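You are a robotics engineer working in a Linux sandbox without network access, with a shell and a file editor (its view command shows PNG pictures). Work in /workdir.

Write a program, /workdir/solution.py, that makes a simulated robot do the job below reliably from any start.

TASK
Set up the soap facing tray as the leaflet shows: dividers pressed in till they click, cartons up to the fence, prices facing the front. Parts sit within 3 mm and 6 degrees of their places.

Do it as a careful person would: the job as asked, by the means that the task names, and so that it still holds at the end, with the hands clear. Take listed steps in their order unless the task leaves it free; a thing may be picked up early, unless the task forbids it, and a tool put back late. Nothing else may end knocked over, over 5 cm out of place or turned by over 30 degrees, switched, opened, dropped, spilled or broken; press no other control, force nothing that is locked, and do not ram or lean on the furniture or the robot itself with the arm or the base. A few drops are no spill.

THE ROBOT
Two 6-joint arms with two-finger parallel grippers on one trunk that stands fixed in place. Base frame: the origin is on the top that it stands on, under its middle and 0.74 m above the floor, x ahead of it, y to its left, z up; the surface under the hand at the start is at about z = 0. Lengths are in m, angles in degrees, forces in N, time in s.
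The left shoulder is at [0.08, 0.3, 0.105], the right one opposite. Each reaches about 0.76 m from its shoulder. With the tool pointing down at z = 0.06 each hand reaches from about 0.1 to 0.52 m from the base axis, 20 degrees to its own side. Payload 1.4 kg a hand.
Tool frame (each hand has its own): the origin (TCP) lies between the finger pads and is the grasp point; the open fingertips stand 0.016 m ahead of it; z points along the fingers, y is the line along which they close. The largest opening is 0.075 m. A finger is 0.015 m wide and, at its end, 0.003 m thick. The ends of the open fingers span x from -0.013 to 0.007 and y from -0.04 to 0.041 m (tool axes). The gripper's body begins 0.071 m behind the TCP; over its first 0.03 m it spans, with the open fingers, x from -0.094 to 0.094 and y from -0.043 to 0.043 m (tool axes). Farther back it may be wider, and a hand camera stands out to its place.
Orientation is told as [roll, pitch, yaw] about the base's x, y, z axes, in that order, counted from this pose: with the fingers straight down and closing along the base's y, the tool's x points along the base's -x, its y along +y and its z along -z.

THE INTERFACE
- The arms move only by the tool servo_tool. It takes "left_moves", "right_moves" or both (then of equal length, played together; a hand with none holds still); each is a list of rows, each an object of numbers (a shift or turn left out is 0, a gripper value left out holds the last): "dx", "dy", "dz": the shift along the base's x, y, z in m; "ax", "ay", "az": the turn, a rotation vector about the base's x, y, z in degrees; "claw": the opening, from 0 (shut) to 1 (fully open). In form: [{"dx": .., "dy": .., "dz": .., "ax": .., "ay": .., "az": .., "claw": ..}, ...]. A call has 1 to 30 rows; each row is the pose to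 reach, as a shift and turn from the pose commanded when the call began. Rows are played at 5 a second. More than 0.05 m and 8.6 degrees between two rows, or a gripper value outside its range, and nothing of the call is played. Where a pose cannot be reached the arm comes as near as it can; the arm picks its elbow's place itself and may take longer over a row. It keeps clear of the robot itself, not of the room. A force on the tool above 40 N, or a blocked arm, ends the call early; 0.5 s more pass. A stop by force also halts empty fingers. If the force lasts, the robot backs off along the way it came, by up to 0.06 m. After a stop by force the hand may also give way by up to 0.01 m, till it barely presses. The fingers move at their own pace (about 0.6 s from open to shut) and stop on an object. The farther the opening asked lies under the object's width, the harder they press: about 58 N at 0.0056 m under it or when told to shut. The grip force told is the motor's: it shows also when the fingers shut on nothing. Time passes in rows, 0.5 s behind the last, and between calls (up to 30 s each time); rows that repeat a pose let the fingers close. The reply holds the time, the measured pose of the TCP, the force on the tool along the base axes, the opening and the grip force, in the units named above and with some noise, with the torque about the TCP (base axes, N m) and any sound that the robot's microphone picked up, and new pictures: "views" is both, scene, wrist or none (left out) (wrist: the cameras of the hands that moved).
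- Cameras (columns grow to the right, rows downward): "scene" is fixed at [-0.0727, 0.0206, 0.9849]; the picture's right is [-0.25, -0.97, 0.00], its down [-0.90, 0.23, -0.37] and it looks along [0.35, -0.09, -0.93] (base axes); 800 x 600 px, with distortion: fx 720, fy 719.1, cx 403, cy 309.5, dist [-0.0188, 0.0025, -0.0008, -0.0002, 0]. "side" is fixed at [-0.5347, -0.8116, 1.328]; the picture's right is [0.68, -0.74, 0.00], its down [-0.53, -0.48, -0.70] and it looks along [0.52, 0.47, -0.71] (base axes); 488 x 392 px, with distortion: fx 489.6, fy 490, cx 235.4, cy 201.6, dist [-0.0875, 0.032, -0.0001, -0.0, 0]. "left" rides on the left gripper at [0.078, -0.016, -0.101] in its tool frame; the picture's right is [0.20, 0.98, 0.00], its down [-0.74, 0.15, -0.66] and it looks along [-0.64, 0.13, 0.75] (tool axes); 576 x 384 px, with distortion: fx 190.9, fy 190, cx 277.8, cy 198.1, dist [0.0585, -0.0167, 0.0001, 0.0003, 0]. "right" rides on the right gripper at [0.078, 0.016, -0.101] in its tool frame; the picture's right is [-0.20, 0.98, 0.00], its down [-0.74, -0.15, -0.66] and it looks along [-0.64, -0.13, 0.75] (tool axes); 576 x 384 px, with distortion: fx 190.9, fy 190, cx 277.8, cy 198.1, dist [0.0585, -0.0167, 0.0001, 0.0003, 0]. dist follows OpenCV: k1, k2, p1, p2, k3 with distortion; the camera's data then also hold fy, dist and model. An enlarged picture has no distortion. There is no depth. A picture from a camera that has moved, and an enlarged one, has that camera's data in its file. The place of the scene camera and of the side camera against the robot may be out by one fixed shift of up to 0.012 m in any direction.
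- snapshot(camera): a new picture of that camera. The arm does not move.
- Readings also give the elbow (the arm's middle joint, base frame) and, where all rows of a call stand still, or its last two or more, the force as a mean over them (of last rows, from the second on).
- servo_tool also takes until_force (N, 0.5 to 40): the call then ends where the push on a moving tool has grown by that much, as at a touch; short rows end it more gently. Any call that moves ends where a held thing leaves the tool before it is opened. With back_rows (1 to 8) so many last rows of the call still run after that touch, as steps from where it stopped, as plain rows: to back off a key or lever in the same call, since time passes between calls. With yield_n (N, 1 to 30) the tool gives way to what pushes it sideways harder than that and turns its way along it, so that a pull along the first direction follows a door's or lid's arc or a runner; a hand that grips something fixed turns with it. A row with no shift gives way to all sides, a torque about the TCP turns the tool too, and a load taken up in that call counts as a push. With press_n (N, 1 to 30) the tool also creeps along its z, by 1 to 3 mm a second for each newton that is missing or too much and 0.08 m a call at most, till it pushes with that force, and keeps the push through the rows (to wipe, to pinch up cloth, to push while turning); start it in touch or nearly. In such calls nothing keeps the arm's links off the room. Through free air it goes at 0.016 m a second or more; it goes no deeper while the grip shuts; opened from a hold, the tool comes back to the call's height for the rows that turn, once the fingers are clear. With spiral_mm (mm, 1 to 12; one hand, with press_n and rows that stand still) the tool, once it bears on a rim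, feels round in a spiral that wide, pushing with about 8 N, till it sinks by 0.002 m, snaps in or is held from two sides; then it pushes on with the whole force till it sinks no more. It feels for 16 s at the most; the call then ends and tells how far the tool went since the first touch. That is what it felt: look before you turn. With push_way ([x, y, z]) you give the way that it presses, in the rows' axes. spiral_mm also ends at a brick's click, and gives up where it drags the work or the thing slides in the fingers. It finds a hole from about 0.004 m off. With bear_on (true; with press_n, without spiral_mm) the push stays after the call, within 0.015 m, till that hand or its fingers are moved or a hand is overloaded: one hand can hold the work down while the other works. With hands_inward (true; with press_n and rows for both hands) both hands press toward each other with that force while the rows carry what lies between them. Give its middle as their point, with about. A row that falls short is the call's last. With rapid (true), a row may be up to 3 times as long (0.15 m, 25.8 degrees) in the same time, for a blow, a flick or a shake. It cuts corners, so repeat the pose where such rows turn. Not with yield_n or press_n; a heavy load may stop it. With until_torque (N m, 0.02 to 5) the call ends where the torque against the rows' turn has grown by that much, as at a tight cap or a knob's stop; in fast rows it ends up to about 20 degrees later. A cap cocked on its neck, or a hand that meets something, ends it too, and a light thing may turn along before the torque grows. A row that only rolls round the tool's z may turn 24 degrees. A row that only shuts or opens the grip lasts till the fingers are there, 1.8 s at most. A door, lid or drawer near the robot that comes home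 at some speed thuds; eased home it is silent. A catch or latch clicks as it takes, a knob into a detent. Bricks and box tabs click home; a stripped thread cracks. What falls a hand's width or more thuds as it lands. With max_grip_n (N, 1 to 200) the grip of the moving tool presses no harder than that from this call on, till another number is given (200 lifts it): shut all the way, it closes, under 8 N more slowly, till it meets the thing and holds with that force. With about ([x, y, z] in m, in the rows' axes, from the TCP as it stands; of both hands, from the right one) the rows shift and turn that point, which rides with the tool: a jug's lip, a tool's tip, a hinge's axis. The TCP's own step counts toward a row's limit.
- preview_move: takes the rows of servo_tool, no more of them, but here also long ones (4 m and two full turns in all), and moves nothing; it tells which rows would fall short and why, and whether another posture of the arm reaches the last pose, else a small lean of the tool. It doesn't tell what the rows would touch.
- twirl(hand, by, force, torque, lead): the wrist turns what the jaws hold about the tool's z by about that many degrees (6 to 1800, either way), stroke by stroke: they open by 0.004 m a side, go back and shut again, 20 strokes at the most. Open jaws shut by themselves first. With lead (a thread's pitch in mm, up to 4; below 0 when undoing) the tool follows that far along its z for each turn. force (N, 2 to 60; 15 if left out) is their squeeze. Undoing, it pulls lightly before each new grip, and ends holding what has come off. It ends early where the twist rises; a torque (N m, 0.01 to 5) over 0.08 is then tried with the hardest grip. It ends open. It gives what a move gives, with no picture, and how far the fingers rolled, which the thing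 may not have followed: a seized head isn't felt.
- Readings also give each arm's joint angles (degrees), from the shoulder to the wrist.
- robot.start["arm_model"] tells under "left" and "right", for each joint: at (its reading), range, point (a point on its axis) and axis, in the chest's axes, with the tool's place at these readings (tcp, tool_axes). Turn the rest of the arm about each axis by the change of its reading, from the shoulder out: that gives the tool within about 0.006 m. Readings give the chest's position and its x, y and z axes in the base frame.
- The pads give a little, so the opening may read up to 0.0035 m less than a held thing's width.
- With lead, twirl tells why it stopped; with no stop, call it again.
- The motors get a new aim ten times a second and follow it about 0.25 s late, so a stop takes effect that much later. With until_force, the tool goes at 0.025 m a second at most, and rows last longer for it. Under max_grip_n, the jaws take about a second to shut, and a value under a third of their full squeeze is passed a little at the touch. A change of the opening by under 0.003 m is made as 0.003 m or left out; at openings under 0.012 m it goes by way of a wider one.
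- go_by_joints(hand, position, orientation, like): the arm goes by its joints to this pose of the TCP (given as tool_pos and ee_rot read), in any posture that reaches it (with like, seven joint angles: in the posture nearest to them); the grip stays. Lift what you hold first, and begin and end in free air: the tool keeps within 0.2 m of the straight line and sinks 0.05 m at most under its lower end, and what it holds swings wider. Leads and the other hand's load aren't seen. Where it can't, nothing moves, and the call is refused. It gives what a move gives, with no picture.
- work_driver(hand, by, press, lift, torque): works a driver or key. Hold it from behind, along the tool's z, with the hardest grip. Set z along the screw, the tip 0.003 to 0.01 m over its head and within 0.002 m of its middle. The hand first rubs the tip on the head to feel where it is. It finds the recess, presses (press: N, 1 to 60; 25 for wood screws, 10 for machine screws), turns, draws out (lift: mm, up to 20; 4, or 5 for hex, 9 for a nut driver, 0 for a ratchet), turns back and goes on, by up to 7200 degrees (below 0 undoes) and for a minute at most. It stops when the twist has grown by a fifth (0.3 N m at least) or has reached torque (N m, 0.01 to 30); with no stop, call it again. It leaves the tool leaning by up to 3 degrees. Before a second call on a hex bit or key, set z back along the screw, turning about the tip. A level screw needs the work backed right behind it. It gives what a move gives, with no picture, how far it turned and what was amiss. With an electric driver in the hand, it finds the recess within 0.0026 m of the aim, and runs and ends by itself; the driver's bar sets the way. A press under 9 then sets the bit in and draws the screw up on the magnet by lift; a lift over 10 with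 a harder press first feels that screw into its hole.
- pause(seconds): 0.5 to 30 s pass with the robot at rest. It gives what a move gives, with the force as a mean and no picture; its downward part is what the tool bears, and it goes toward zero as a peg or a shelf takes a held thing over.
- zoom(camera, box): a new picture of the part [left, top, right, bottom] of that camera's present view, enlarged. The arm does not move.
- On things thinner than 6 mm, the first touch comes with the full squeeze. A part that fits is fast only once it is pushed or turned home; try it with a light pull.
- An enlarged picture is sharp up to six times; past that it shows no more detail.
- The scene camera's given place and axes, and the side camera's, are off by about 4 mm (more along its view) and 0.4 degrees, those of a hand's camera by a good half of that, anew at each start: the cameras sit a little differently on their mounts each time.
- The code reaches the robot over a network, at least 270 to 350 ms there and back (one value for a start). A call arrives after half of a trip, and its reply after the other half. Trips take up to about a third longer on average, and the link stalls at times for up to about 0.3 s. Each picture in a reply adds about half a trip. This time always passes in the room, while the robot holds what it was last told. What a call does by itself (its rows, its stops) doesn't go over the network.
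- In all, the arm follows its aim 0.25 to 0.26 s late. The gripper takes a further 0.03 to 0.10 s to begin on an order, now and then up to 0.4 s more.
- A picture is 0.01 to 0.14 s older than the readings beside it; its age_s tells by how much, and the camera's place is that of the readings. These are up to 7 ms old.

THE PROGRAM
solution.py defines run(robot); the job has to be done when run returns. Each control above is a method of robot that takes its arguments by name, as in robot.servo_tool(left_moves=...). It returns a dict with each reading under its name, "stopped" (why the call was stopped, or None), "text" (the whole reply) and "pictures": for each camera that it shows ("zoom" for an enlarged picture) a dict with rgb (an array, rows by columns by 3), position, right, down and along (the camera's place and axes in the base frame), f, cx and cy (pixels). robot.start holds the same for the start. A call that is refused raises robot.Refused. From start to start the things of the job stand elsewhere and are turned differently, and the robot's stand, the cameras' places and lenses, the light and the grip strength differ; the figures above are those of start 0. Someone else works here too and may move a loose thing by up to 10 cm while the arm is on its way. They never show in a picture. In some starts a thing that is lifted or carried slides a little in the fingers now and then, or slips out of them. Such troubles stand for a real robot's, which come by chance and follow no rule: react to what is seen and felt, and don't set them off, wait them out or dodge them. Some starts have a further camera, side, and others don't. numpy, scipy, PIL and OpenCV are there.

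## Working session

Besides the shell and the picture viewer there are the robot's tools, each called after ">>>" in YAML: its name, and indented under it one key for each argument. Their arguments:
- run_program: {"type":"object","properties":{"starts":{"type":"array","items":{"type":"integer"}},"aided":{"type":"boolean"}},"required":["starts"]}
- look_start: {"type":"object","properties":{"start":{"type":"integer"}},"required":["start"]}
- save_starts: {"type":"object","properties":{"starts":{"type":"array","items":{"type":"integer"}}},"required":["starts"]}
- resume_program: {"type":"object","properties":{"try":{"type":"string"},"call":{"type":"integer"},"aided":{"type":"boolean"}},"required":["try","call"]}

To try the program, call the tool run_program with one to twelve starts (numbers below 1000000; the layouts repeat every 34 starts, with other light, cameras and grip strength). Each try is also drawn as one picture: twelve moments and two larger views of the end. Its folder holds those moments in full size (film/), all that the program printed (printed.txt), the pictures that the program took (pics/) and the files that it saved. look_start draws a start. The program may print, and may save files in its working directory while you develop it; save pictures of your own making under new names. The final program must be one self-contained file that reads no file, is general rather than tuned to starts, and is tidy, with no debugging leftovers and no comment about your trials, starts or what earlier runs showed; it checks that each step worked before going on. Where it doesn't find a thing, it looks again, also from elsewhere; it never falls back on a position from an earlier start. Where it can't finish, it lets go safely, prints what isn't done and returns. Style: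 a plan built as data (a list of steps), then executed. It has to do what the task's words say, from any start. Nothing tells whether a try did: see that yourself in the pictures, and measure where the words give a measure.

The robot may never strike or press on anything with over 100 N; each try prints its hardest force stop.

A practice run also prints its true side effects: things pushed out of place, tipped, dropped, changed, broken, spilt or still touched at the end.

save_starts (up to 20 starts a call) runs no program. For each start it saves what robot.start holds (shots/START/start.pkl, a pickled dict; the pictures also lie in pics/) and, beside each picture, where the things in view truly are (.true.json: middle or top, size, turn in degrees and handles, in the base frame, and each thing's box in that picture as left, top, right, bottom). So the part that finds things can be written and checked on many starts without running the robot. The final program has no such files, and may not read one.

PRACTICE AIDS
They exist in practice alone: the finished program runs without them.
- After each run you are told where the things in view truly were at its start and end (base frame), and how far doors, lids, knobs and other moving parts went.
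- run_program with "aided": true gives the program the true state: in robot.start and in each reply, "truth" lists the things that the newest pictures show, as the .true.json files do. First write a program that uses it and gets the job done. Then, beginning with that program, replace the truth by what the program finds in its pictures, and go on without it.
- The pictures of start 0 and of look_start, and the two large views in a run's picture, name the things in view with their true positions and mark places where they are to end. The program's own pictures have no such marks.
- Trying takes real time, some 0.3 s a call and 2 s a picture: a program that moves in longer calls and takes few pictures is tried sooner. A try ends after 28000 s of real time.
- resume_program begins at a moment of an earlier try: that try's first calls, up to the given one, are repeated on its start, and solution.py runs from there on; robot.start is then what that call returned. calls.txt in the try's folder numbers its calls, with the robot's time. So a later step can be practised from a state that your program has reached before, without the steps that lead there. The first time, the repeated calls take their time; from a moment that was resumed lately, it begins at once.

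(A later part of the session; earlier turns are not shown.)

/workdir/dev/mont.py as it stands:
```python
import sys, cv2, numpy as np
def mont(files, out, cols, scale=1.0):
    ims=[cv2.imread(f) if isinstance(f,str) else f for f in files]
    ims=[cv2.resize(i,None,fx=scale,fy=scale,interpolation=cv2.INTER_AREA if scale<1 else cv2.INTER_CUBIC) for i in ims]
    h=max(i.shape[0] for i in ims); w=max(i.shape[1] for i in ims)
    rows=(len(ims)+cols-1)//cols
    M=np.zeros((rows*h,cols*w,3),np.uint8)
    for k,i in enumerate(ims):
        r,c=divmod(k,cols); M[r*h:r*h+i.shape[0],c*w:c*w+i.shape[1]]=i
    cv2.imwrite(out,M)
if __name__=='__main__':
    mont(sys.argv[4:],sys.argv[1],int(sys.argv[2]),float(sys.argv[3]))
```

```bash
cd /workdir/runs/015_start8; awk -F']' '{n=substr($1,2)+0} n>=827 && n<=986' trace.txt | grep -v -E 'trim|slip\?|ticket 0\.' | cut -c1-215; grep -E '^(762|92[0-9]) ' texts.txt | cut -c1-330 | grep -v zoom | head -4
```

```text
[827] closed 0.0498 0.05
[832] look l OK sle:0.93/46 div:0.96/35 div:1.00/43 sle:0.86/72 tra:0.62/57 car:0.92/116 hand [-1.9 -1.9  1.6 -0.2 -0.  -0.4] grip [ 0.1 -0.1 -0.  -0.7 -0.2  0.1]  true [-66.1  -1.5 142. ] tilt 2 est-true [ 0.3 -0.4
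[837] look l OK car:0.80/84 sle:0.00/9 div:0.31/26 div:0.81/35 tra:0.74/93 car:0.94/38 hand [ 1.   1.3 -0.4 -0.1  0.   0.3] grip [ 0.  -0.2  0.1 -0.2  0.   0.2]  true [-71.9   3.6  58. ] tilt 1 est-true [1.4 1.2 0.3
[843] dropped 0 0.42 [ 1.7 -0.  -0.3  2.2  1.  -1.2] [-5.3  4.4 -0.9]
[844] look l OK tra:0.74/37 car:0.61/113 sle:0.00/0 div:0.24/32 car:0.89/53 hand [ 0.  -0.7  0.3 -0.2 -0.1 -0. ] part [ 0.6  0.1  0.2 -0.   0.1 -0.1]  true [-69.9   3.6  50. ] tilt 1 est-true [-0.   1.6  0.2]
[844] rests [-0.  -2.3  0.2  1.9 -2.  -3.7]
[847] look l OK car:0.82/89 sle:0.00/10 div:0.83/43 div:0.29/23 tra:0.75/108 car:0.81/36 hand [ 0.4  0.6 -0.1 -0.   0.   0.1] grip [-0.  -0.2 -0.2 -0.1  0.   0.1]  true [-70.    2.6  58. ] tilt 1 est-true [0.4 1.7 0
[852] dropped 0 0.6 [ 0.5  0.   0.4 -4.6  9.5 -2.4] [-3.   1.3 -1.3]
[853] look l OK tra:0.88/44 car:0.59/114 sle:0.00/0 div:0.76/59 car:0.93/58 hand [ 0.1 -0.7  0.  -0.2  0.  -0.1] part [ 0.5 -0.7  0.  -0.  -0.  -0. ]  true [-69.    1.6  50. ] tilt 1 est-true [-0.4  2.2  0.3]
[853] rests [-0.7 -0.9  0.3  9.4  4.8 -2.4]
[856] look l OK car:0.62/89 sle:0.92/13 div:0.84/42 div:0.32/23 tra:0.80/120 car:0.88/38 hand [ 0.5  1.3  0.4  0.1 -0.   0.1] grip [ 0.4 -0.3  0.2 -0.1 -0.   0. ]  true [-70.    1.6  58. ] tilt 1 est-true [0.  2.1 0
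[861] dropped 0 0.59 [ 0.3 -0.4  0.2 -9.3  2.9 -3.8] [-3.9  2.5 -0.4]
[862] look l OK tra:0.81/43 car:0.59/113 sle:0.00/0 div:0.82/59 car:0.88/45 hand [-0.1 -1.   0.  -0.1  0.  -0.1] part [ 0.6 -1.   0.  -0.  -0.  -0.1]  true [-68.    0.6  50. ] tilt 1 est-true [-0.6  3.2  0.3]
[862] rests [-1.4 -0.8  0.3  2.7 10.1 -4.8]
[865] look l OK car:0.59/87 sle:0.00/10 div:0.77/47 div:0.34/22 tra:0.80/109 car:0.75/39 hand [0.7 1.2 0.1 0.  0.  0.2] grip [ 0.4 -0.1 -0.2 -0.  -0.  -0.1]  true [-68.    1.6  59. ] tilt 1 est-true [-0.5  3.6  0.5]
[867] dropped 0 0.47 [ 0.3  0.5  0.3 -0.4  3.3  1.7] [-2.8  1.6 -0.8]
[868] look l OK tra:0.83/46 car:0.61/113 sle:0.00/0 div:0.78/58 car:0.89/45 hand [ 0.  -0.5  0.1 -0.1  0.  -0. ] part [ 0.4 -0.6  0.1 -0.1  0.  -0.1]  true [-70.   -0.4  50. ] tilt 0 est-true [0.2 3.9 0.2]
[868] rests [-0.2 -0.6  0.2  3.9  1.9  0.7]
[872] look l OK tra:0.61/71 car:0.58/140 sle:0.00/0 div:0.82/90 car:0.76/46 hand [ 0.5 -0.2  0.6 -0.1 -0.1  0.1] part [-0.5 -0.7  0.   0.  -0.   0.5]  true [-69.   -0.4  50. ] tilt 0 est-true [-1.1  3.9  0. ]
[872] RESULT pink carton False [ 0.1 -0.6  0.  -0.1 -0.7 11.6]
[875] ===== ('green carton', (0, 2.9, 50)) 1 1532
[875] route 1.5 green carton [ 0.358 -0.216  0.036] [('right', [[1.0, 0.0, 0.0], [0.0, -0.64, -0.77], [0.0, 0.0, 0.03]])] last 
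[877] look r OK car:0.95/95 car:0.64/147 hand [-2.8  1.3 -0.7  0.3  0.5  0.3] part [ 0.9 -1.  -0.2 -0.2  0.1  0.1]  true [307.2 -40.   36. ] tilt 0 est-true [ 1.3  0.4 -0.2]
[879] look r OK car:0.82/97 car:0.57/137 hand [-0.8  0.3  0.3  0.1  0.   0. ] part [ 0.1 -0.4 -0.2 -0.1 -0.  -0.6]  true [307.2 -40.   36. ] tilt 0 est-true [ 1.7  0.5 -0.4]
[881] at grasp [-0.2  1.1  0.1  1.8  0.8  4.5]
[882] closed 0.0498 0.05
[886] look r FAILED sle:0.89/65 div:0.83/42 div:0.85/18 sle:0.74/68 tra:0.28/38 car:0.87/116 hand [-2.6  0.5  0.7  0.   0.1  0.1] grip [-1.1 -0.1 -0.4 -0.  -0.4 -0.2]  true [  0.1   4.  147. ] tilt 1 est-true [-0.3 
[887] look r OK sle:0.86/48 car:0.58/75 div:0.88/45 div:0.95/41 tra:0.60/80 car:0.86/95 hand [-1.9  0.1  0.6  0.1  0.3  0.1] grip [-0.9 -0.2 -0.4  0.2 -0.   0.2]  true [  0.1   4.  147. ] tilt 1 est-true [0.1 0.5 1.
[894] look r OK car:0.78/82 sle:1.00/16 div:0.33/21 div:0.68/34 tra:0.75/164 car:0.78/29 hand [-0.3  0.3 -1.5 -0.1  0.3  0. ] grip [-0.4 -0.2 -0.3 -0.   0.   0.1]  true [ 1.1  3.  53. ] tilt 1 est-true [-0.3  0.7  0
[901] dropped 0 0.09 [-0.3 -1.  -1.3  0.5  0.4  0.7] [-2.3 -3.8 -1.1]
[902] look r OK tra:0.00/1 car:0.81/118 sle:0.00/0 div:0.49/31 car:0.91/39 hand [-0.5  0.8  1.   0.1 -0.1  0.1] part [ 1.   0.4 -0.   0.3  0.2  0. ]  true [ 0.  1. 50.] tilt 0 est-true [0.6 2.6 0. ]
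[902] rests [-0.6 -0.7  0.   3.8 -5.1  0.8]
[906] look r OK tra:0.57/42 car:0.73/132 sle:0.00/0 div:0.71/100 car:0.86/49 hand [-1.4  0.8  0.3  0.   0.1  0.2] part [-0.9  0.3 -0.2 -0.   0.1  0.6]  true [ 0.  1. 50.] tilt 0 est-true [ 0.3  1.3 -0.2]
[906] RESULT green carton False [-0.3  0.6 -0.2  1.3  0.7 10. ]
[910] ===== ('yellow carton', (70, 2.9, 50)) 1 1588
[910] route 4.1 yellow carton [ 0.562 -0.21   0.015] [('right', [[1.0, 0.0, 0.0], [0.0, 0.77, -0.64], [0.0, -0.0, 0.03]])] [ 0.175 -0.09   0.036] 
[912] look r OK car:0.94/172 hand [-1.1 -0.1  0.3  0.   0.2 -0. ] part [ 1.3  0.2 -0.1 -0.  -0.2  0.1]  true [305.8 164.   15. ] tilt 90 est-true [ 0.3  0.5 -0. ]
[914] look r OK car:0.80/121 hand [-0.4  0.  -0.2  0.2  0.1 -0.1] part [ 0.1  0.1 -0.  -0.2 -0.1  0.3]  true [305.8 164.   15. ] tilt 90 est-true [ 0.2  0.6 -0. ]
[916] at grasp [ 1.   1.2 -0.3  0.   1.3 -1.2]
[917] closed 0.05 0.05
[921] look r OK rai:0.80/215 car:0.58/108 hand [-0.2  0.5  0.4  0.1  0.   0. ] grip [ 0.1 -0.  -0.5 -0.3  0.2  0.5]  true [ 181.  -220.2  138. ] tilt 179 est-true [ 0.1  0.1 -0.3]
[923] look r OK rai:0.67/208 car:0.72/108 hand [-0.1  0.2  0.1 -0.1 -0.2  0.1] grip [ 0.  -0.  -0.5 -0.2  0.1  0.5]  true [ 178.  -219.1   63. ] tilt 179 est-true [ 0.2  0.6 -0. ]
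[929] look r OK rai:0.65/219 car:0.87/106 hand [-0.1  0.2 -0.2 -0.1 -0.2  0.1] part [ 0. -0. -0. -0.  0. -0.]  true [ 175.  -222.1   36. ] tilt 180 est-true [ 0.2  1.  -0. ]
[933] ===== ('yellow carton', (70, 2.9, 50)) 2 1629
[933] route 0.9 yellow carton [ 0.175 -0.088  0.036] [('left', [[1.0, 0.0, 0.0], [0.0, -0.5, -0.87], [0.0, 0.0, 0.03]])] last 
[936] look l OK car:0.67/163 hand [ 0.4  0.5  0.8  0.1 -0.1 -0. ] part [-0.1  0.2 -0.1 -0.2  0.   0.1]  true [ 175.  -222.1   36. ] tilt 180 est-true [ 0.   0.9 -0.1]
[938] look l OK car:0.54/145 hand [ 0.2  0.3  0.2  0.1 -0.1 -0. ] part [-0.1 -0.1 -0.1 -0.2  0.1 -0.6]  true [ 175.  -222.1   36. ] tilt 180 est-true [ 0.1  0.8 -0.2]
[943] at grasp [ 0.5  0.7 -2.3  0.9  2.8 -5.7]
[944] closed 0.0498 0.05
[948] look l OK sle:0.65/52 car:0.82/82 div:1.00/39 div:1.00/43 tra:0.91/105 car:0.80/132 hand [-0.9 -2.2 -0.7 -0.   0.  -0.3] grip [-0.5  0.3 -0.5 -0.1  0.2 -0.4]  true [ 76.1   2.3 148. ] tilt 179 est-true [-0.3  
[952] look l OK car:0.16/125 sle:0.00/5 div:0.80/69 div:0.63/28 tra:0.69/37 car:0.78/107 hand [ 1.7  2.6  1.6  0.1 -0.2  0.3] grip [-0.9  0.3 -0.7  0.2  0.   0. ]  true [ 69.8  33.4 101. ] tilt 170 est-true [ 1.3  0
[962] dropped 0 0.59 [ 3.2 -0.1 28.9 -4.7  0.6  0.3] [-4.2  2.4  9.5]
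[962] TROUBLE the yellow carton does not go between its guides
[969]    review sled 0.51 109 [0.2 0.9]
[970]    review yellow carton 0.36 39 [ 0.4 -1.6]
[970]    inspect yellow carton 0.25 [ 1.  -4.1 -0.   0.   0.  -9.7]
[970] FORGET yellow carton
[970] yellow [('carton', 0.91), ('carton', 0.4)]
[971]     [('carton', 0.67, 0.68)]
[971] yellow [('carton', 0.91), ('carton', 0.84), ('carton', 0.74), ('carton', 0.7)]
[971]     [('carton', 0.67, 0.68), ('carton', 0.49, 0.56), ('carton', 0.62, 0.58), ('carton', 0.49, 0.5)]
[971] ===== ('yellow ticket', (70, -49.4, 40)) 2 1708
[971] route 1.8 yellow carton [-0.005  0.551  0.213] [('left', [[1.0, 0.0, 0.0], [0.0, -0.5, -0.86], [-0.0, 0.0, 0.03]])] [0.37  0.45  0.036] 
[973] look l OK car:0.81/165 hand [0. 0. 0. 0. 0. 0.] grip [-0.4  0.1 -0.9  0.1 -0.   0.2]  true [-356.6  -21.8  135. ] tilt 178 est-true [0.  3.2 0.7]
[975] look l OK car:0.65/165 hand [0. 0. 0. 0. 0. 0.] grip [-0.6  0.1 -0.7 -0.2  0.2  0.2]  true [-355.5  -18.9   62. ] tilt 179 est-true [-1.1  3.   1. ]
[981] look l OK car:0.68/172 hand [ 0.  -0.  -0.3 -0.4 -0.   0.1] part [-0.5 -0.8 -0.1  0.3 -0.1  0.1]  true [-355.5  -15.9   36. ] tilt 180 est-true [-0.2  2.  -0.1]
[984]    review sled 0.4 146 [0.3 0.9]
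[985]    inspect sled 0.38 [  1.1   0.7   0.    0.    0.  -18.8]
[985] FORGET sled
[985] blue []
[985]     []
[985] yellow [('carton', 0.89), ('carton', 0.47)]
[986]     [('carton', 0.65, 0.67)]
[986] blue []
[986]     []
[986] yellow [('carton', 0.89), ('carton', 0.89), ('carton', 0.73), ('carton', 0.71)]
[986]     [('carton', 0.52, 0.56), ('carton', 0.65, 0.67), ('carton', 0.59, 0.58), ('carton', 0.58, 0.46)]
[986] ===== ('sled', (70, -21, 37)) 3 1736
762 servo_tool {'right_moves': 6} time_s: 1413.9 | left_tool_pos: [-0.0053, 0.538, 0.2525] | left_ee_rot: [-0.2, -31.1, 105.3] | left_contact_force: [0.0, 1.8, 1.6] | left_torque: [0.06, 0.02, 0.05] | left_gripper_width: 0.0566 | left_grip_force: 0.0 | left_joint angles: [-105.5, -17.5, 0.0, 91.8, 74.6, 89.7, -0.2] | left_elbow:
920 servo_tool {'right_moves': 20} time_s: 1712.8 | left_tool_pos: [-0.0066, 0.5445, 0.2639] | left_ee_rot: [0.0, -33.2, 105.0] | left_contact_force: [0.6, 0.3, -1.1] | left_torque: [0.07, 0.05, 0.02] | left_gripper_width: 0.0568 | left_grip_force: 0.1 | left_joint angles: [-105.3, -16.9, 0.0, 89.3, 74.4, 89.8, -0.3] | left_elbo
922 servo_tool {'right_moves': 6} time_s: 1715.5 | left_tool_pos: [-0.0066, 0.5445, 0.2639] | left_ee_rot: [0.0, -33.2, 105.0] | left_contact_force: [1.0, -0.4, -0.1] | left_torque: [0.03, 0.02, 0.07] | left_gripper_width: 0.0568 | left_grip_force: 0.0 | left_joint angles: [-105.3, -16.9, 0.0, 89.3, 74.4, 89.8, -0.3] | left_elbo
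924 servo_tool {'right_moves': 6} time_s: 1718.2 | left_tool_pos: [-0.0066, 0.5445, 0.264] | left_ee_rot: [0.0, -33.2, 105.0] | left_contact_force: [0.2, 0.9, -0.1] | left_torque: [0.05, 0.04, 0.04] | left_gripper_width: 0.0568 | left_grip_force: 0.1 | left_joint angles: [-105.3, -16.9, 0.0, 89.3, 74.4, 89.8, -0.3] | left_elbow:
```

```bash
cd /workdir/runs/015_start8; awk -F']' '{n=substr($1,2)+0} n>=948 && n<=953' trace.txt | cut -c1-260; for n in 948 949 950 951 952; do grep -E "^$n " texts.txt | sed -e 's/right_.*//' | cut -c1-330; done; python ../../dev/mont.py /tmp/m.png 2 1 looks/0948.jpg looks/0952.jpg looks/0844.jpg looks/0868.jpg
```

```text
[948]    slip? 0.8 0.85 [ 0.1  0.  -0.4 -0.2 -0.1 -0.1]
[948] look l OK sle:0.65/52 car:0.82/82 div:1.00/39 div:1.00/43 tra:0.91/105 car:0.80/132 hand [-0.9 -2.2 -0.7 -0.   0.  -0.3] grip [-0.5  0.3 -0.5 -0.1  0.2 -0.4]  true [ 76.1   2.3 148. ] tilt 179 est-true [-0.3  2.1 -1.6]
[948]    trim False 3.7 [-0.69  0.26  0.    0.39  0.   -0.39] [ 44.47  28.16  58.21  69.69 110.68  40.74]
[949]    trim False 0.76 [ 0.    0.    0.   -0.22  0.   -0.13] [ 43.75  28.47  58.12  70.4  110.59  40.48]
[952]    slip? 0.78 0.86 [ 0.   0.  -0.2 -0.1  0.1  0. ]
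[952] look l OK car:0.16/125 sle:0.00/5 div:0.80/69 div:0.63/28 tra:0.69/37 car:0.78/107 hand [ 1.7  2.6  1.6  0.1 -0.2  0.3] grip [-0.9  0.3 -0.7  0.2  0.   0. ]  true [ 69.8  33.4 101. ] tilt 170 est-true [ 1.3  0.5 -1.9]
[952]    trim False 51.53 [ 0.55  3.57  0.    6.01 -4.5   2.69] [ 44.27  21.73  82.31  44.   115.9   40.09]
[953]    trim False 50.31 [ 0.    0.    6.34 -0.67 -5.83  0.  ] [ 44.34  22.7   80.53  46.09 115.85  41.45]
948 zoom {'camera': 'left', 'box': [135, 50, 417, 238]} 2.08 times; it has an f, cx and cy of its own
949 servo_tool {'left_moves': 5} time_s: 1768.3 | left_tool_pos: [0.4068, 0.0119, 0.178] | left_ee_rot: [-0.5, -30.5, 1.1] | left_contact_force: [-0.3, 0.7, 0.1] | left_torque: [-0.05, -0.05, 0.04] | left_gripper_width: 0.0498 | left_grip_force: 20.6 | left_joint angles: [43.8, 28.4, 0.0, 58.2, 70.4, 110.6, 40.5] | left_elbow: [
950 servo_tool {'left_moves': 14} time_s: 1772.0 | left_tool_pos: [0.4289, 0.0095, 0.1313] | left_ee_rot: [-3.4, -39.2, 4.7] | left_contact_force: [-0.3, 3.9, 10.4] | left_torque: [0.23, 0.07, -0.02] | left_gripper_width: 0.0498 | left_grip_force: 20.7 | left_joint angles: [43.9, 22.9, 0.0, 80.2, 46.1, 115.7, 40.2] | left_elbow:
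951 servo_tool {'left_moves': 9} time_s: 1774.7 | left_tool_pos: [0.4269, 0.0084, 0.1311] | left_ee_rot: [-4.3, -40.0, 5.0] | left_contact_force: [1.4, 0.7, 10.3] | left_torque: [0.3, -0.05, 0.08] | left_gripper_width: 0.0498 | left_grip_force: 20.9 | left_joint angles: [44.2, 21.8, 0.0, 82.2, 44.1, 115.9, 40.1] | left_elbow: [0
952 zoom {'camera': 'left', 'box': [127, 0, 506, 253]} 1.56 times; it has an f, cx and cy of its own
```

View /tmp/m.png

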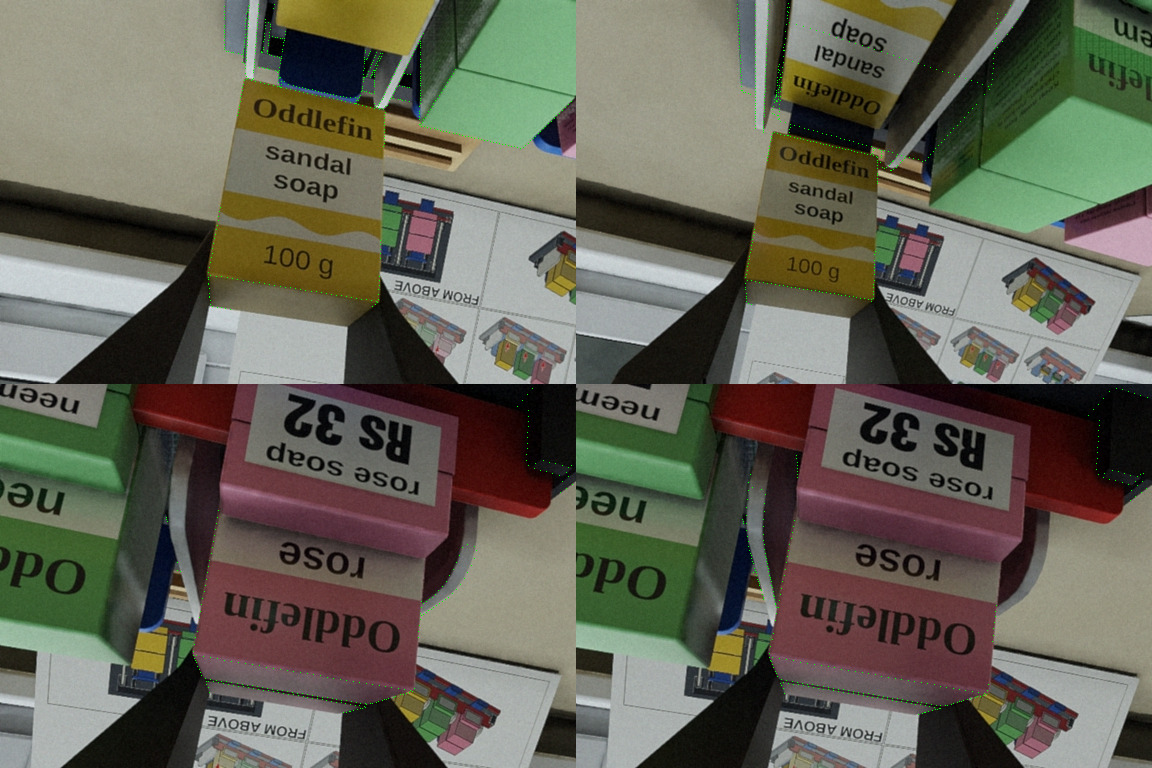

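```bash
cd /workdir/runs/015_start0; cut -d' ' -f2 texts.txt | sort | uniq -c; grep -c "zoom {'camera': 'scene" texts.txt; grep "=====" trace.txt | awk '{printf "%s %s %s %s | ", $1,$3,$4,$NF}'; echo; grep -o 'time_s: [0-9.]*' texts.txt | tail -1; grep -c trim trace.txt;  awk -F']' '{n=substr($1,2)+0} n>=60 && n<=115' trace.txt | grep -v 'slip?' | cut -c1-150
```

```text
      2 go_by_joints
    892 servo_tool
     24 snapshot
    197 zoom
13
[37] ('divider', (105, 97 | [67] ('divider', (105, 154 | [101] ('divider', (35, 215 | [128] ('divider', (35, 261 | [158] ('divider', (-35, 313 | [195] ('divider', (-105, 383 | [227] ('sled', (70, 442 | [295] ('sled', (0, 551 | [360] ('sled', (-70, 650 | [382] ('sled', (-70, 688 | [446] ('sled', (-70, 777 | [663] ('fence', (0, 1095 | [715] ('pink ticket', 1175 | [770] ('green ticket', 1295 | [830] ('green ticket', 1401 | [852] ('yellow ticket', 1438 | [903] ('pink carton', 1530 | [933] ('green carton', 1577 | [976] ('yellow carton', 1648 | [1017] ('pink carton', 1697 | [1047] ('green carton', 1742 | [1073] ('yellow carton', 1806 | 
time_s: 1957.8
471
[63] look l OK tra:0.84/1842 sta:0.99/219 div:0.97/104 hand [-0.2  0.1  0.4 -0.1  0.   0.2] part [ 0.8 -0.   0.1  0.3 -0.   0.3] 
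[63] RESULT divider False [-0.3  0.1  0.1  0.6  4.9  6.3]
[67] ===== ('divider', (105, 3.4, 33)) 2 154
[67] route 0.4 divider [0.383 0.016 0.033] [('right', [[-1.0, -0.0, -0.0], [0.0, 0.17, -0.98], [0.0, -0.0, 0.01]])] last 
[70] look r OK tra:0.87/2069 fen:0.98/80 sta:1.00/195 div:0.99/104 hand [ 1.6 -1.  -0.6  0.1  0.2 -0.3] part [-0.4 -0.5 -0.   0.  -0.  -0.2] 
[72] look r OK tra:0.82/1864 fen:0.97/50 sta:0.97/140 div:0.98/104 hand [ 0.4 -0.1 -0.9 -0.   0.1  0. ] part [-0.1 -0.  -0.   0.  -0.   0. ] 
[73]    trim False 1.63 [ 0.   -0.32  0.    0.    0.6   1.41] [43.28 41.14 58.06 70.88 95.9  41.84]
[74]    trim False 1.7 [ 0.    0.24  0.    0.   -0.53 -2.02] [43.26 41.03 57.32 71.16 96.56 43.19]
[75]    trim False 1.02 [ 0.   -0.42  0.    0.25  0.    0.88] [43.2  41.79 57.18 71.18 96.1  41.28]
[76]    trim False 1.36 [ 0.    0.17  0.    0.    0.   -0.55] [43.25 40.68 64.63 64.08 96.05 42.  ]
[76] at grasp [-0.2 -0.6 -1.3 -1.   3.7  1. ]
[77] closed 0.0031 0.004
[81] look r OK car:0.90/119 car:1.00/86 fen:0.95/140 sta:0.98/195 tra:0.91/1474 div:0.60/71 hand [-0.3  2.3  1.1  0.1 -0.2  0.2] grip [-0.8 -0.  -0.1 
[84] look r OK car:0.91/63 car:0.98/94 fen:0.98/94 sta:0.99/219 tra:0.88/1747 div:0.53/79 hand [ 0.8 -0.9  0.2  0.1  0.1 -0.1] grip [-0.6 -0.2 -0.1 -0
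[84]    trim False 3.66 [ 0.    0.53  0.    0.   -0.35  0.  ] [27.5  18.93 93.12 55.08 94.38 26.93]
[85]    trim False 2.03 [ 0.   -0.25  0.    0.   -0.19  0.  ] [27.49 19.74 93.12 55.11 94.17 26.85]
[86]    trim False 1.26 [ 0.    0.    0.    0.    0.   -0.16] [27.46 19.55 93.21 55.03 93.83 26.91]
[87]    trim False 1.44 [ 0.    0.    0.   -0.14  0.    0.19] [27.44 19.68 93.05 55.22 93.89 26.6 ]
[88]    trim False 0.97 [ 0.    0.    0.    0.13  0.   -0.2 ] [27.47 19.7  92.97 55.03 93.87 26.9 ]
[88]    trim True 0.82 [ 0.    0.    0.    0.19  0.   -0.25] [27.47 19.7  92.97 55.03 93.87 26.9 ]
[89]    trim True 0.39 [0.   0.   0.   0.   0.09 0.09] [27.53 19.68 93.07 55.11 93.96 26.69]
[90] dropped 0 0.39 [-1.1 -0.1  5.2 -9.9 25.   2.5] [-1.8 -1.7 -0.1]
[92] down [ 0.2 -0.8 -0.4 -6.6 16.3 -2. ] [-3.2 -1.3  2. ]
[93] HEARD  snap
[93] press 16 [0. 0. 0.] [-3.6 -0.1 16.1] [ 0.04 -0.72 -0.  ] [ 377.6 -124.9   44.9]
[98] look r OK tra:0.84/1095 car:0.82/78 car:0.93/56 fen:0.91/111 div:0.91/110 hand [-0.6  1.2  0.1  0.   0.1  0.2] part [-1.4  1.7 -0.1  0.7 -0.  -0.
[98] RESULT divider True [-0.2 -1.4 -0.1  0.  11.5 -7. ]
[101] ===== ('divider', (35, 3.4, 33)) 1 215
[101] route 2.5 divider [0.21  0.249 0.033] [('left', [[-1.0, -0.0, -0.0], [0.0, 0.0, -1.0], [0.0, 0.0, 0.01]])] [0.206 0.209 0.033] 
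[103] look l OK tra:0.84/141 div:0.87/112 div:0.84/115 rac:0.56/923 div:0.92/104 hand [ 0.6 -0.6  0.8 -0.2 -0.2  0.3] part [ 0.2  0.5 -0.  -0.4  0.   
[105] look l OK div:0.88/107 rac:0.58/957 div:0.83/119 sle:0.97/31 div:0.89/114 hand [-0.2 -0.4  0.1  0.   0.5 -0. ] part [-0.4 -0.1 -0.1 -0.6  0.1  0
[106]    trim False 0.72 [0.   0.83 0.   0.   0.   0.  ] [ 14.26 -11.43 126.12  67.48  89.08  10.85]
[107]    trim False 0.77 [ 0.   -0.28  0.    0.    0.    0.4 ] [ 14.43  -9.42 131.93  59.99  89.23  10.62]
[107] at grasp [ 0.3 -0.4  0.7 -6.1 -0.1  4.7]
[108] closed 0.0031 0.004
[112] look l OK tra:0.92/490 div:0.88/88 div:0.88/86 tic:0.94/219 rac:0.66/677 div:0.80/63 hand [ 0.5  0.5  0.  -0.1 -0.3  0.1] grip [-0.5  0.1 -0.1  
[115] look l OK tra:0.86/67 div:0.89/102 tic:0.75/120 div:0.83/102 rac:0.62/704 div:0.50/64 hand [0.2 1.1 0.2 0.1 0.1 0.1] grip [-0.1  0.2 -0.1  0.1 -
[115]    trim False 1.11 [-0.17  0.33  0.    0.    0.   -0.22] [ 25.34 -10.17 126.86  63.56  89.7   21.73]
[115]    trim True 0.84 [-0.19  0.    0.    0.09  0.   -0.09] [ 25.34 -10.17 126.86  63.56  89.7   21.73]
```

```bash
cd /workdir/runs/015_start0; awk -F']' '{n=substr($1,2)+0} (n>=250 && n<=295) || (n>=400 && n<=500)' trace.txt | grep -v -E 'slip\?|trim' | sed -e 's/ hand \[[^]]*\]//' | cut -c1-200
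```

```text
[252] dropped 0 0.15 [ 1.3 -1.   2.3 -2.4  3.4 -2.4] [-4.   3.7 -0.2]
[255] pushed [ 2.2 -0.8  0.5 -0.8  6.2  0.6] [-1.9  0.7 -1.2]
[256] look l OK tra:0.88/188 div:0.70/145 div:0.92/58 car:0.51/51 sle:0.80/75 part [-0.6  0.2  0.1 -0.1  0.   0.2]  true [ 70.5 -19.4  37. ] tilt 0 est-true [ 0.1 -0.   0.5]
[256] rests [ 0.6  1.6  0.5 -6.4 -3.2  4.5]
[259] look l OK div:0.62/140 div:0.76/26 fen:0.94/93 sta:0.99/232 tra:0.87/386 sle:0.82/51 grip [ 0.2 -0.1  0.1 -0.1  0.   0.1]  true [ 70.4 -18.4  46. ] tilt 1 est-true [-0.8  0.3  0.5]
[267] dropped 0 0.21 [  1.8  -1.2   4.1 -19.8   7.1  -1.6] [-5.   2.4  1.3]
[270] pushed [  2.5  -1.3   4.7 -23.2   5.6  -2.3] [-3.   1.7 -1.3]
[272] look l OK div:0.67/142 div:0.87/32 fen:0.98/92 sta:0.99/226 tra:0.86/378 sle:0.78/46 grip [ 0.3 -0.3  0.2 -0.1  0.   0.1]  true [ 73.5 -20.3  44. ] tilt 1 est-true [-0.7  0.6  0.9]
[283] dropped 1 1.4 [-0.4  0.9  3.4  1.7  6.5 -1.3] [-2.2  1.9  1.6]
[286] pushed [ 0.3  0.2  0.6 -0.3 10.5  0.5] [-5.8  4.2 -1.3]
[287] look l OK tra:0.88/185 div:0.62/169 div:0.98/58 car:0.60/49 sle:0.81/82 part [-0.5 -0.5  0.3 -0.  -0.2  0.2]  true [ 70.5 -20.4  38. ] tilt 1 est-true [-0.3 -0.8 -0.1]
[287] rests [ 0.2 -0.1  0.9 -7.6 -1.2  3.2]
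[291] look l OK tra:0.84/277 div:0.82/98 div:0.58/172 car:0.74/65 sle:0.74/121 part [-0.3  0.1 -0.1  0.   0.1 -1. ]  true [ 70.5 -21.4  37. ] tilt 0 est-true [ 0.2  0.1 -0.1]
[291] RESULT sled False [  0.8  -0.3  -0.1  -2.    0.2 -13.6]
[295] ===== ('sled', (0, -21, 37)) 1 551
[295] route 1.0 sled [0.425 0.364 0.027] [('left', [[-1.0, -0.0, -0.0], [0.0, 0.34, -0.94], [0.0, 0.05, 0.02]])] last 
[409] dropped 0 0.85 [-0.9  1.   2.3 -2.5  1.5 -1.6] [-1.8  0.1  0.9]
[412] pushed [-2.2  0.8 -0.6  2.4  8.5 -3.4] [-0.6  1.7 -1.8]
[413] look l OK tra:0.62/589 div:0.58/131 div:0.61/139 sle:0.83/142 sle:0.82/180 part [-0.8 -0.6 -0.1  0.   0.5  0. ]  true [-70.4 -25.6  37. ] tilt 0 est-true [0.3 1.6 0.4]
[413] rests [ -0.2  -3.    0.4 -17.5   2.5  -2.8]
[416] look l OK div:0.68/123 div:0.66/118 sle:0.79/158 div:0.41/106 tra:0.64/485 sle:0.85/152 grip [ 0.1 -0.2  0.2  0.2  0.4  0. ]  true [-69.5 -21.6  45. ] tilt 2 est-true [0.1 0.5 0.9]
[425] dropped 0 0.53 [-0.5  1.   1.3 -4.5  3.7  1.9] [-2.6  1.4  0.6]
[426] look l OK tra:0.66/565 div:0.58/137 div:0.60/140 sle:0.74/130 sle:0.84/181 part [ 1.6 -0.3  0.4 -0.1  0.3  0.2]  true [-70.5 -22.6  38. ] tilt 1 est-true [-0.3  2.7 -0.3]
[426] rests [-0.7  1.1  0.7 -9.3 -5.9  6.3]
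[429] look l OK div:0.67/125 div:0.67/122 sle:0.87/156 div:0.38/96 tra:0.67/498 sle:0.76/157 grip [-0.  -0.3 -0.  -0.1  0.2 -0.2]  true [-71.5 -21.7  47. ] tilt 2 est-true [-0.   2.3  0.6]
[434] dropped 0 0.31 [-0.   0.7  3.1  2.9  0.1  3.4] [-0.4  0.9  1.1]
[437] pushed [-0.6 -0.   1.   4.5  3.6  2.3] [ 2.7 -2.6 -0.1]
[438] look l OK tra:0.63/584 div:0.60/133 div:0.59/143 sle:0.80/139 sle:0.76/179 part [ 0.7  0.1  0.4  0.1  0.2 -0.2]  true [-69.5 -24.6  38. ] tilt 2 est-true [-0.7  3.7 -0.4]
[438] rests [-0.1  0.1  0.6 -6.5  5.3 -1.6]
[442] look l OK tra:0.65/545 div:0.67/153 div:0.67/140 sle:0.74/142 sle:0.65/199 part [-2.5  0.4 -0.4 -0.1  0.1 -0.7]  true [-69.5 -24.6  37. ] tilt 0 est-true [-1.   1.3 -0.4]
[442] RESULT sled False [ -0.4  -2.3  -0.4  -1.7  -1.2 -10.9]
[446] ===== ('sled', (-70, -21, 37)) 3 777
[446] route 0.9 sled [0.357 0.052 0.037] [('left', [[0.0, 1.0, 0.0], [0.34, 0.0, -0.94], [-0.0, 0.05, 0.02]])] last in place
[449] look l OK tra:0.76/898 div:0.61/185 div:0.70/157 sle:0.79/100 sle:0.77/205 part [-1.1 -0.7 -0.1  0.   0.1 -0.3]  true [-69.5 -24.6  37. ] tilt 0 est-true [-0.2  0.2 -0.5]
[451] look l OK tra:0.75/716 div:0.57/192 div:0.65/159 sle:0.78/94 sle:0.83/196 part [-0.2 -0.1 -0.1  0.1  0.   0.2]  true [-69.5 -24.6  37. ] tilt 0 est-true [-0.1  0.  -0.6]
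[454] at grasp [ 0.5 -0.2  0.8 -0.2  5.1  2.6]
[455] closed 0.0042 0.0049999999999999975
[458] look l OK div:0.55/183 div:0.68/94 sle:0.80/54 div:0.82/28 tra:0.81/605 sle:0.74/161 grip [-0.6 -0.3 -0.4  0.2  0.3  0.4]  true [-68.5 -22.6  48. ] tilt 1 est-true [ 0.9 -0.1 -0.6]
[465] dropped 0 0.21 [ -0.7   0.4   4.  -22.2   0.    0.1] [-0.4 -0.7  3.3]
[468] pushed [ -0.3   0.2   4.4 -22.3   0.    1.9] [ 2.6 -0.9  1.1]
[470] look l OK div:0.55/187 div:0.56/90 sle:0.82/54 div:0.75/24 tra:0.84/626 sle:0.57/148 grip [-0.4 -0.2 -0.3  0.3  0.1  0.5]  true [-71.5 -20.7  42. ] tilt 2 est-true [ 0.  -0.7  0.3]
[475] dropped 1 0.28 [-0.5  0.5  3.5 -6.5 -4.5  2.8] [ 2.1 -0.5  4.1]
[478] pushed [ 0.3  1.   3.8 -8.2 -4.6  4.4] [ 3.6 -1.3  0.3]
[480] look l OK div:0.54/184 div:0.58/94 sle:0.82/56 div:0.77/33 tra:0.84/596 sle:0.78/153 grip [ 0.  -0.2 -0.1  0.4  0.2  0.1]  true [-71.6 -19.7  46. ] tilt 1 est-true [ 0.3 -0.8 -0.2]
[488] dropped 2 0.25 [-1.   0.8  3.2 -9.5 -4.2  1.7] [-2.5  2.2  0.9]
[491] pushed [-0.8  1.   3.5 -9.4 -4.2  1.7] [ 4.7 -1.2  1.9]
[493] look l OK div:0.56/185 div:0.60/94 sle:0.85/55 div:0.80/29 tra:0.82/607 sle:0.80/154 grip [ 0.3 -0.  -0.   0.6  0.2  0.2]  true [-71.5 -21.7  46. ] tilt 2 est-true [ 0.3 -0.4 -0. ]
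```

```bash
cd /workdir/runs/015_start0; python ../../dev/mont.py /tmp/m.png 2 1.3 looks/0438.jpg looks/0442.jpg; awk -F']' '{n=substr($1,2)+0} (n>=383 && n<=442)' trace.txt | grep -E 'look|route' | sed -e 's/.*hand/hand/' | cut -c1-200
```

```text
hand [ 1.   1.9  2.   0.2 -0.4  0.2] part [-0.  -0.7 -0.1 -0.   0.  -0.3]  true [-316.   -46.3   27. ] tilt 0 est-true [-1.3  0.2 -0.5]
hand [-0.2 -0.4  0.3  0.   0.  -0. ] part [-0.   0.5 -0.1 -0.  -0.1 -0.2]  true [-316.   -46.3   27. ] tilt 0 est-true [-1.7  0.1 -0.5]
hand [ 0.3 -0.6 -0.4 -0.1  0.  -0. ] grip [-0.4 -0.1 -0.6  0.4  0.9 -0.1]  true [-65.5 -22.5 137. ] tilt 1 est-true [-0.9  2.  -1. ]
hand [-0.4  0.4  0.2  0.1  0.1  0.1] grip [-0.2 -0.2 -0.7  0.2  0.7 -0.4]  true [-69.5 -23.6  45. ] tilt 1 est-true [-0.1  2.  -0.6]
hand [-0.3 -0.4  0.2 -0.   0.1  0. ] part [-0.8 -0.6 -0.1  0.   0.5  0. ]  true [-70.4 -25.6  37. ] tilt 0 est-true [0.3 1.6 0.4]
hand [-0.3  0.1  0.1  0.1  0.  -0. ] grip [ 0.1 -0.2  0.2  0.2  0.4  0. ]  true [-69.5 -21.6  45. ] tilt 2 est-true [0.1 0.5 0.9]
hand [-0.3 -0.3  0.5 -0.1  0.   0. ] part [ 1.6 -0.3  0.4 -0.1  0.3  0.2]  true [-70.5 -22.6  38. ] tilt 1 est-true [-0.3  2.7 -0.3]
hand [0.8 1.1 0.  0.1 0.  0.2] grip [-0.  -0.3 -0.  -0.1  0.2 -0.2]  true [-71.5 -21.7  47. ] tilt 2 est-true [-0.   2.3  0.6]
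hand [-0.3 -0.1  0.5 -0.1  0.1  0.1] part [ 0.7  0.1  0.4  0.1  0.2 -0.2]  true [-69.5 -24.6  38. ] tilt 2 est-true [-0.7  3.7 -0.4]
hand [ 0.  -0.3  0.2 -0.1  0.   0.1] part [-2.5  0.4 -0.4 -0.1  0.1 -0.7]  true [-69.5 -24.6  37. ] tilt 0 est-true [-1.   1.3 -0.4]
```

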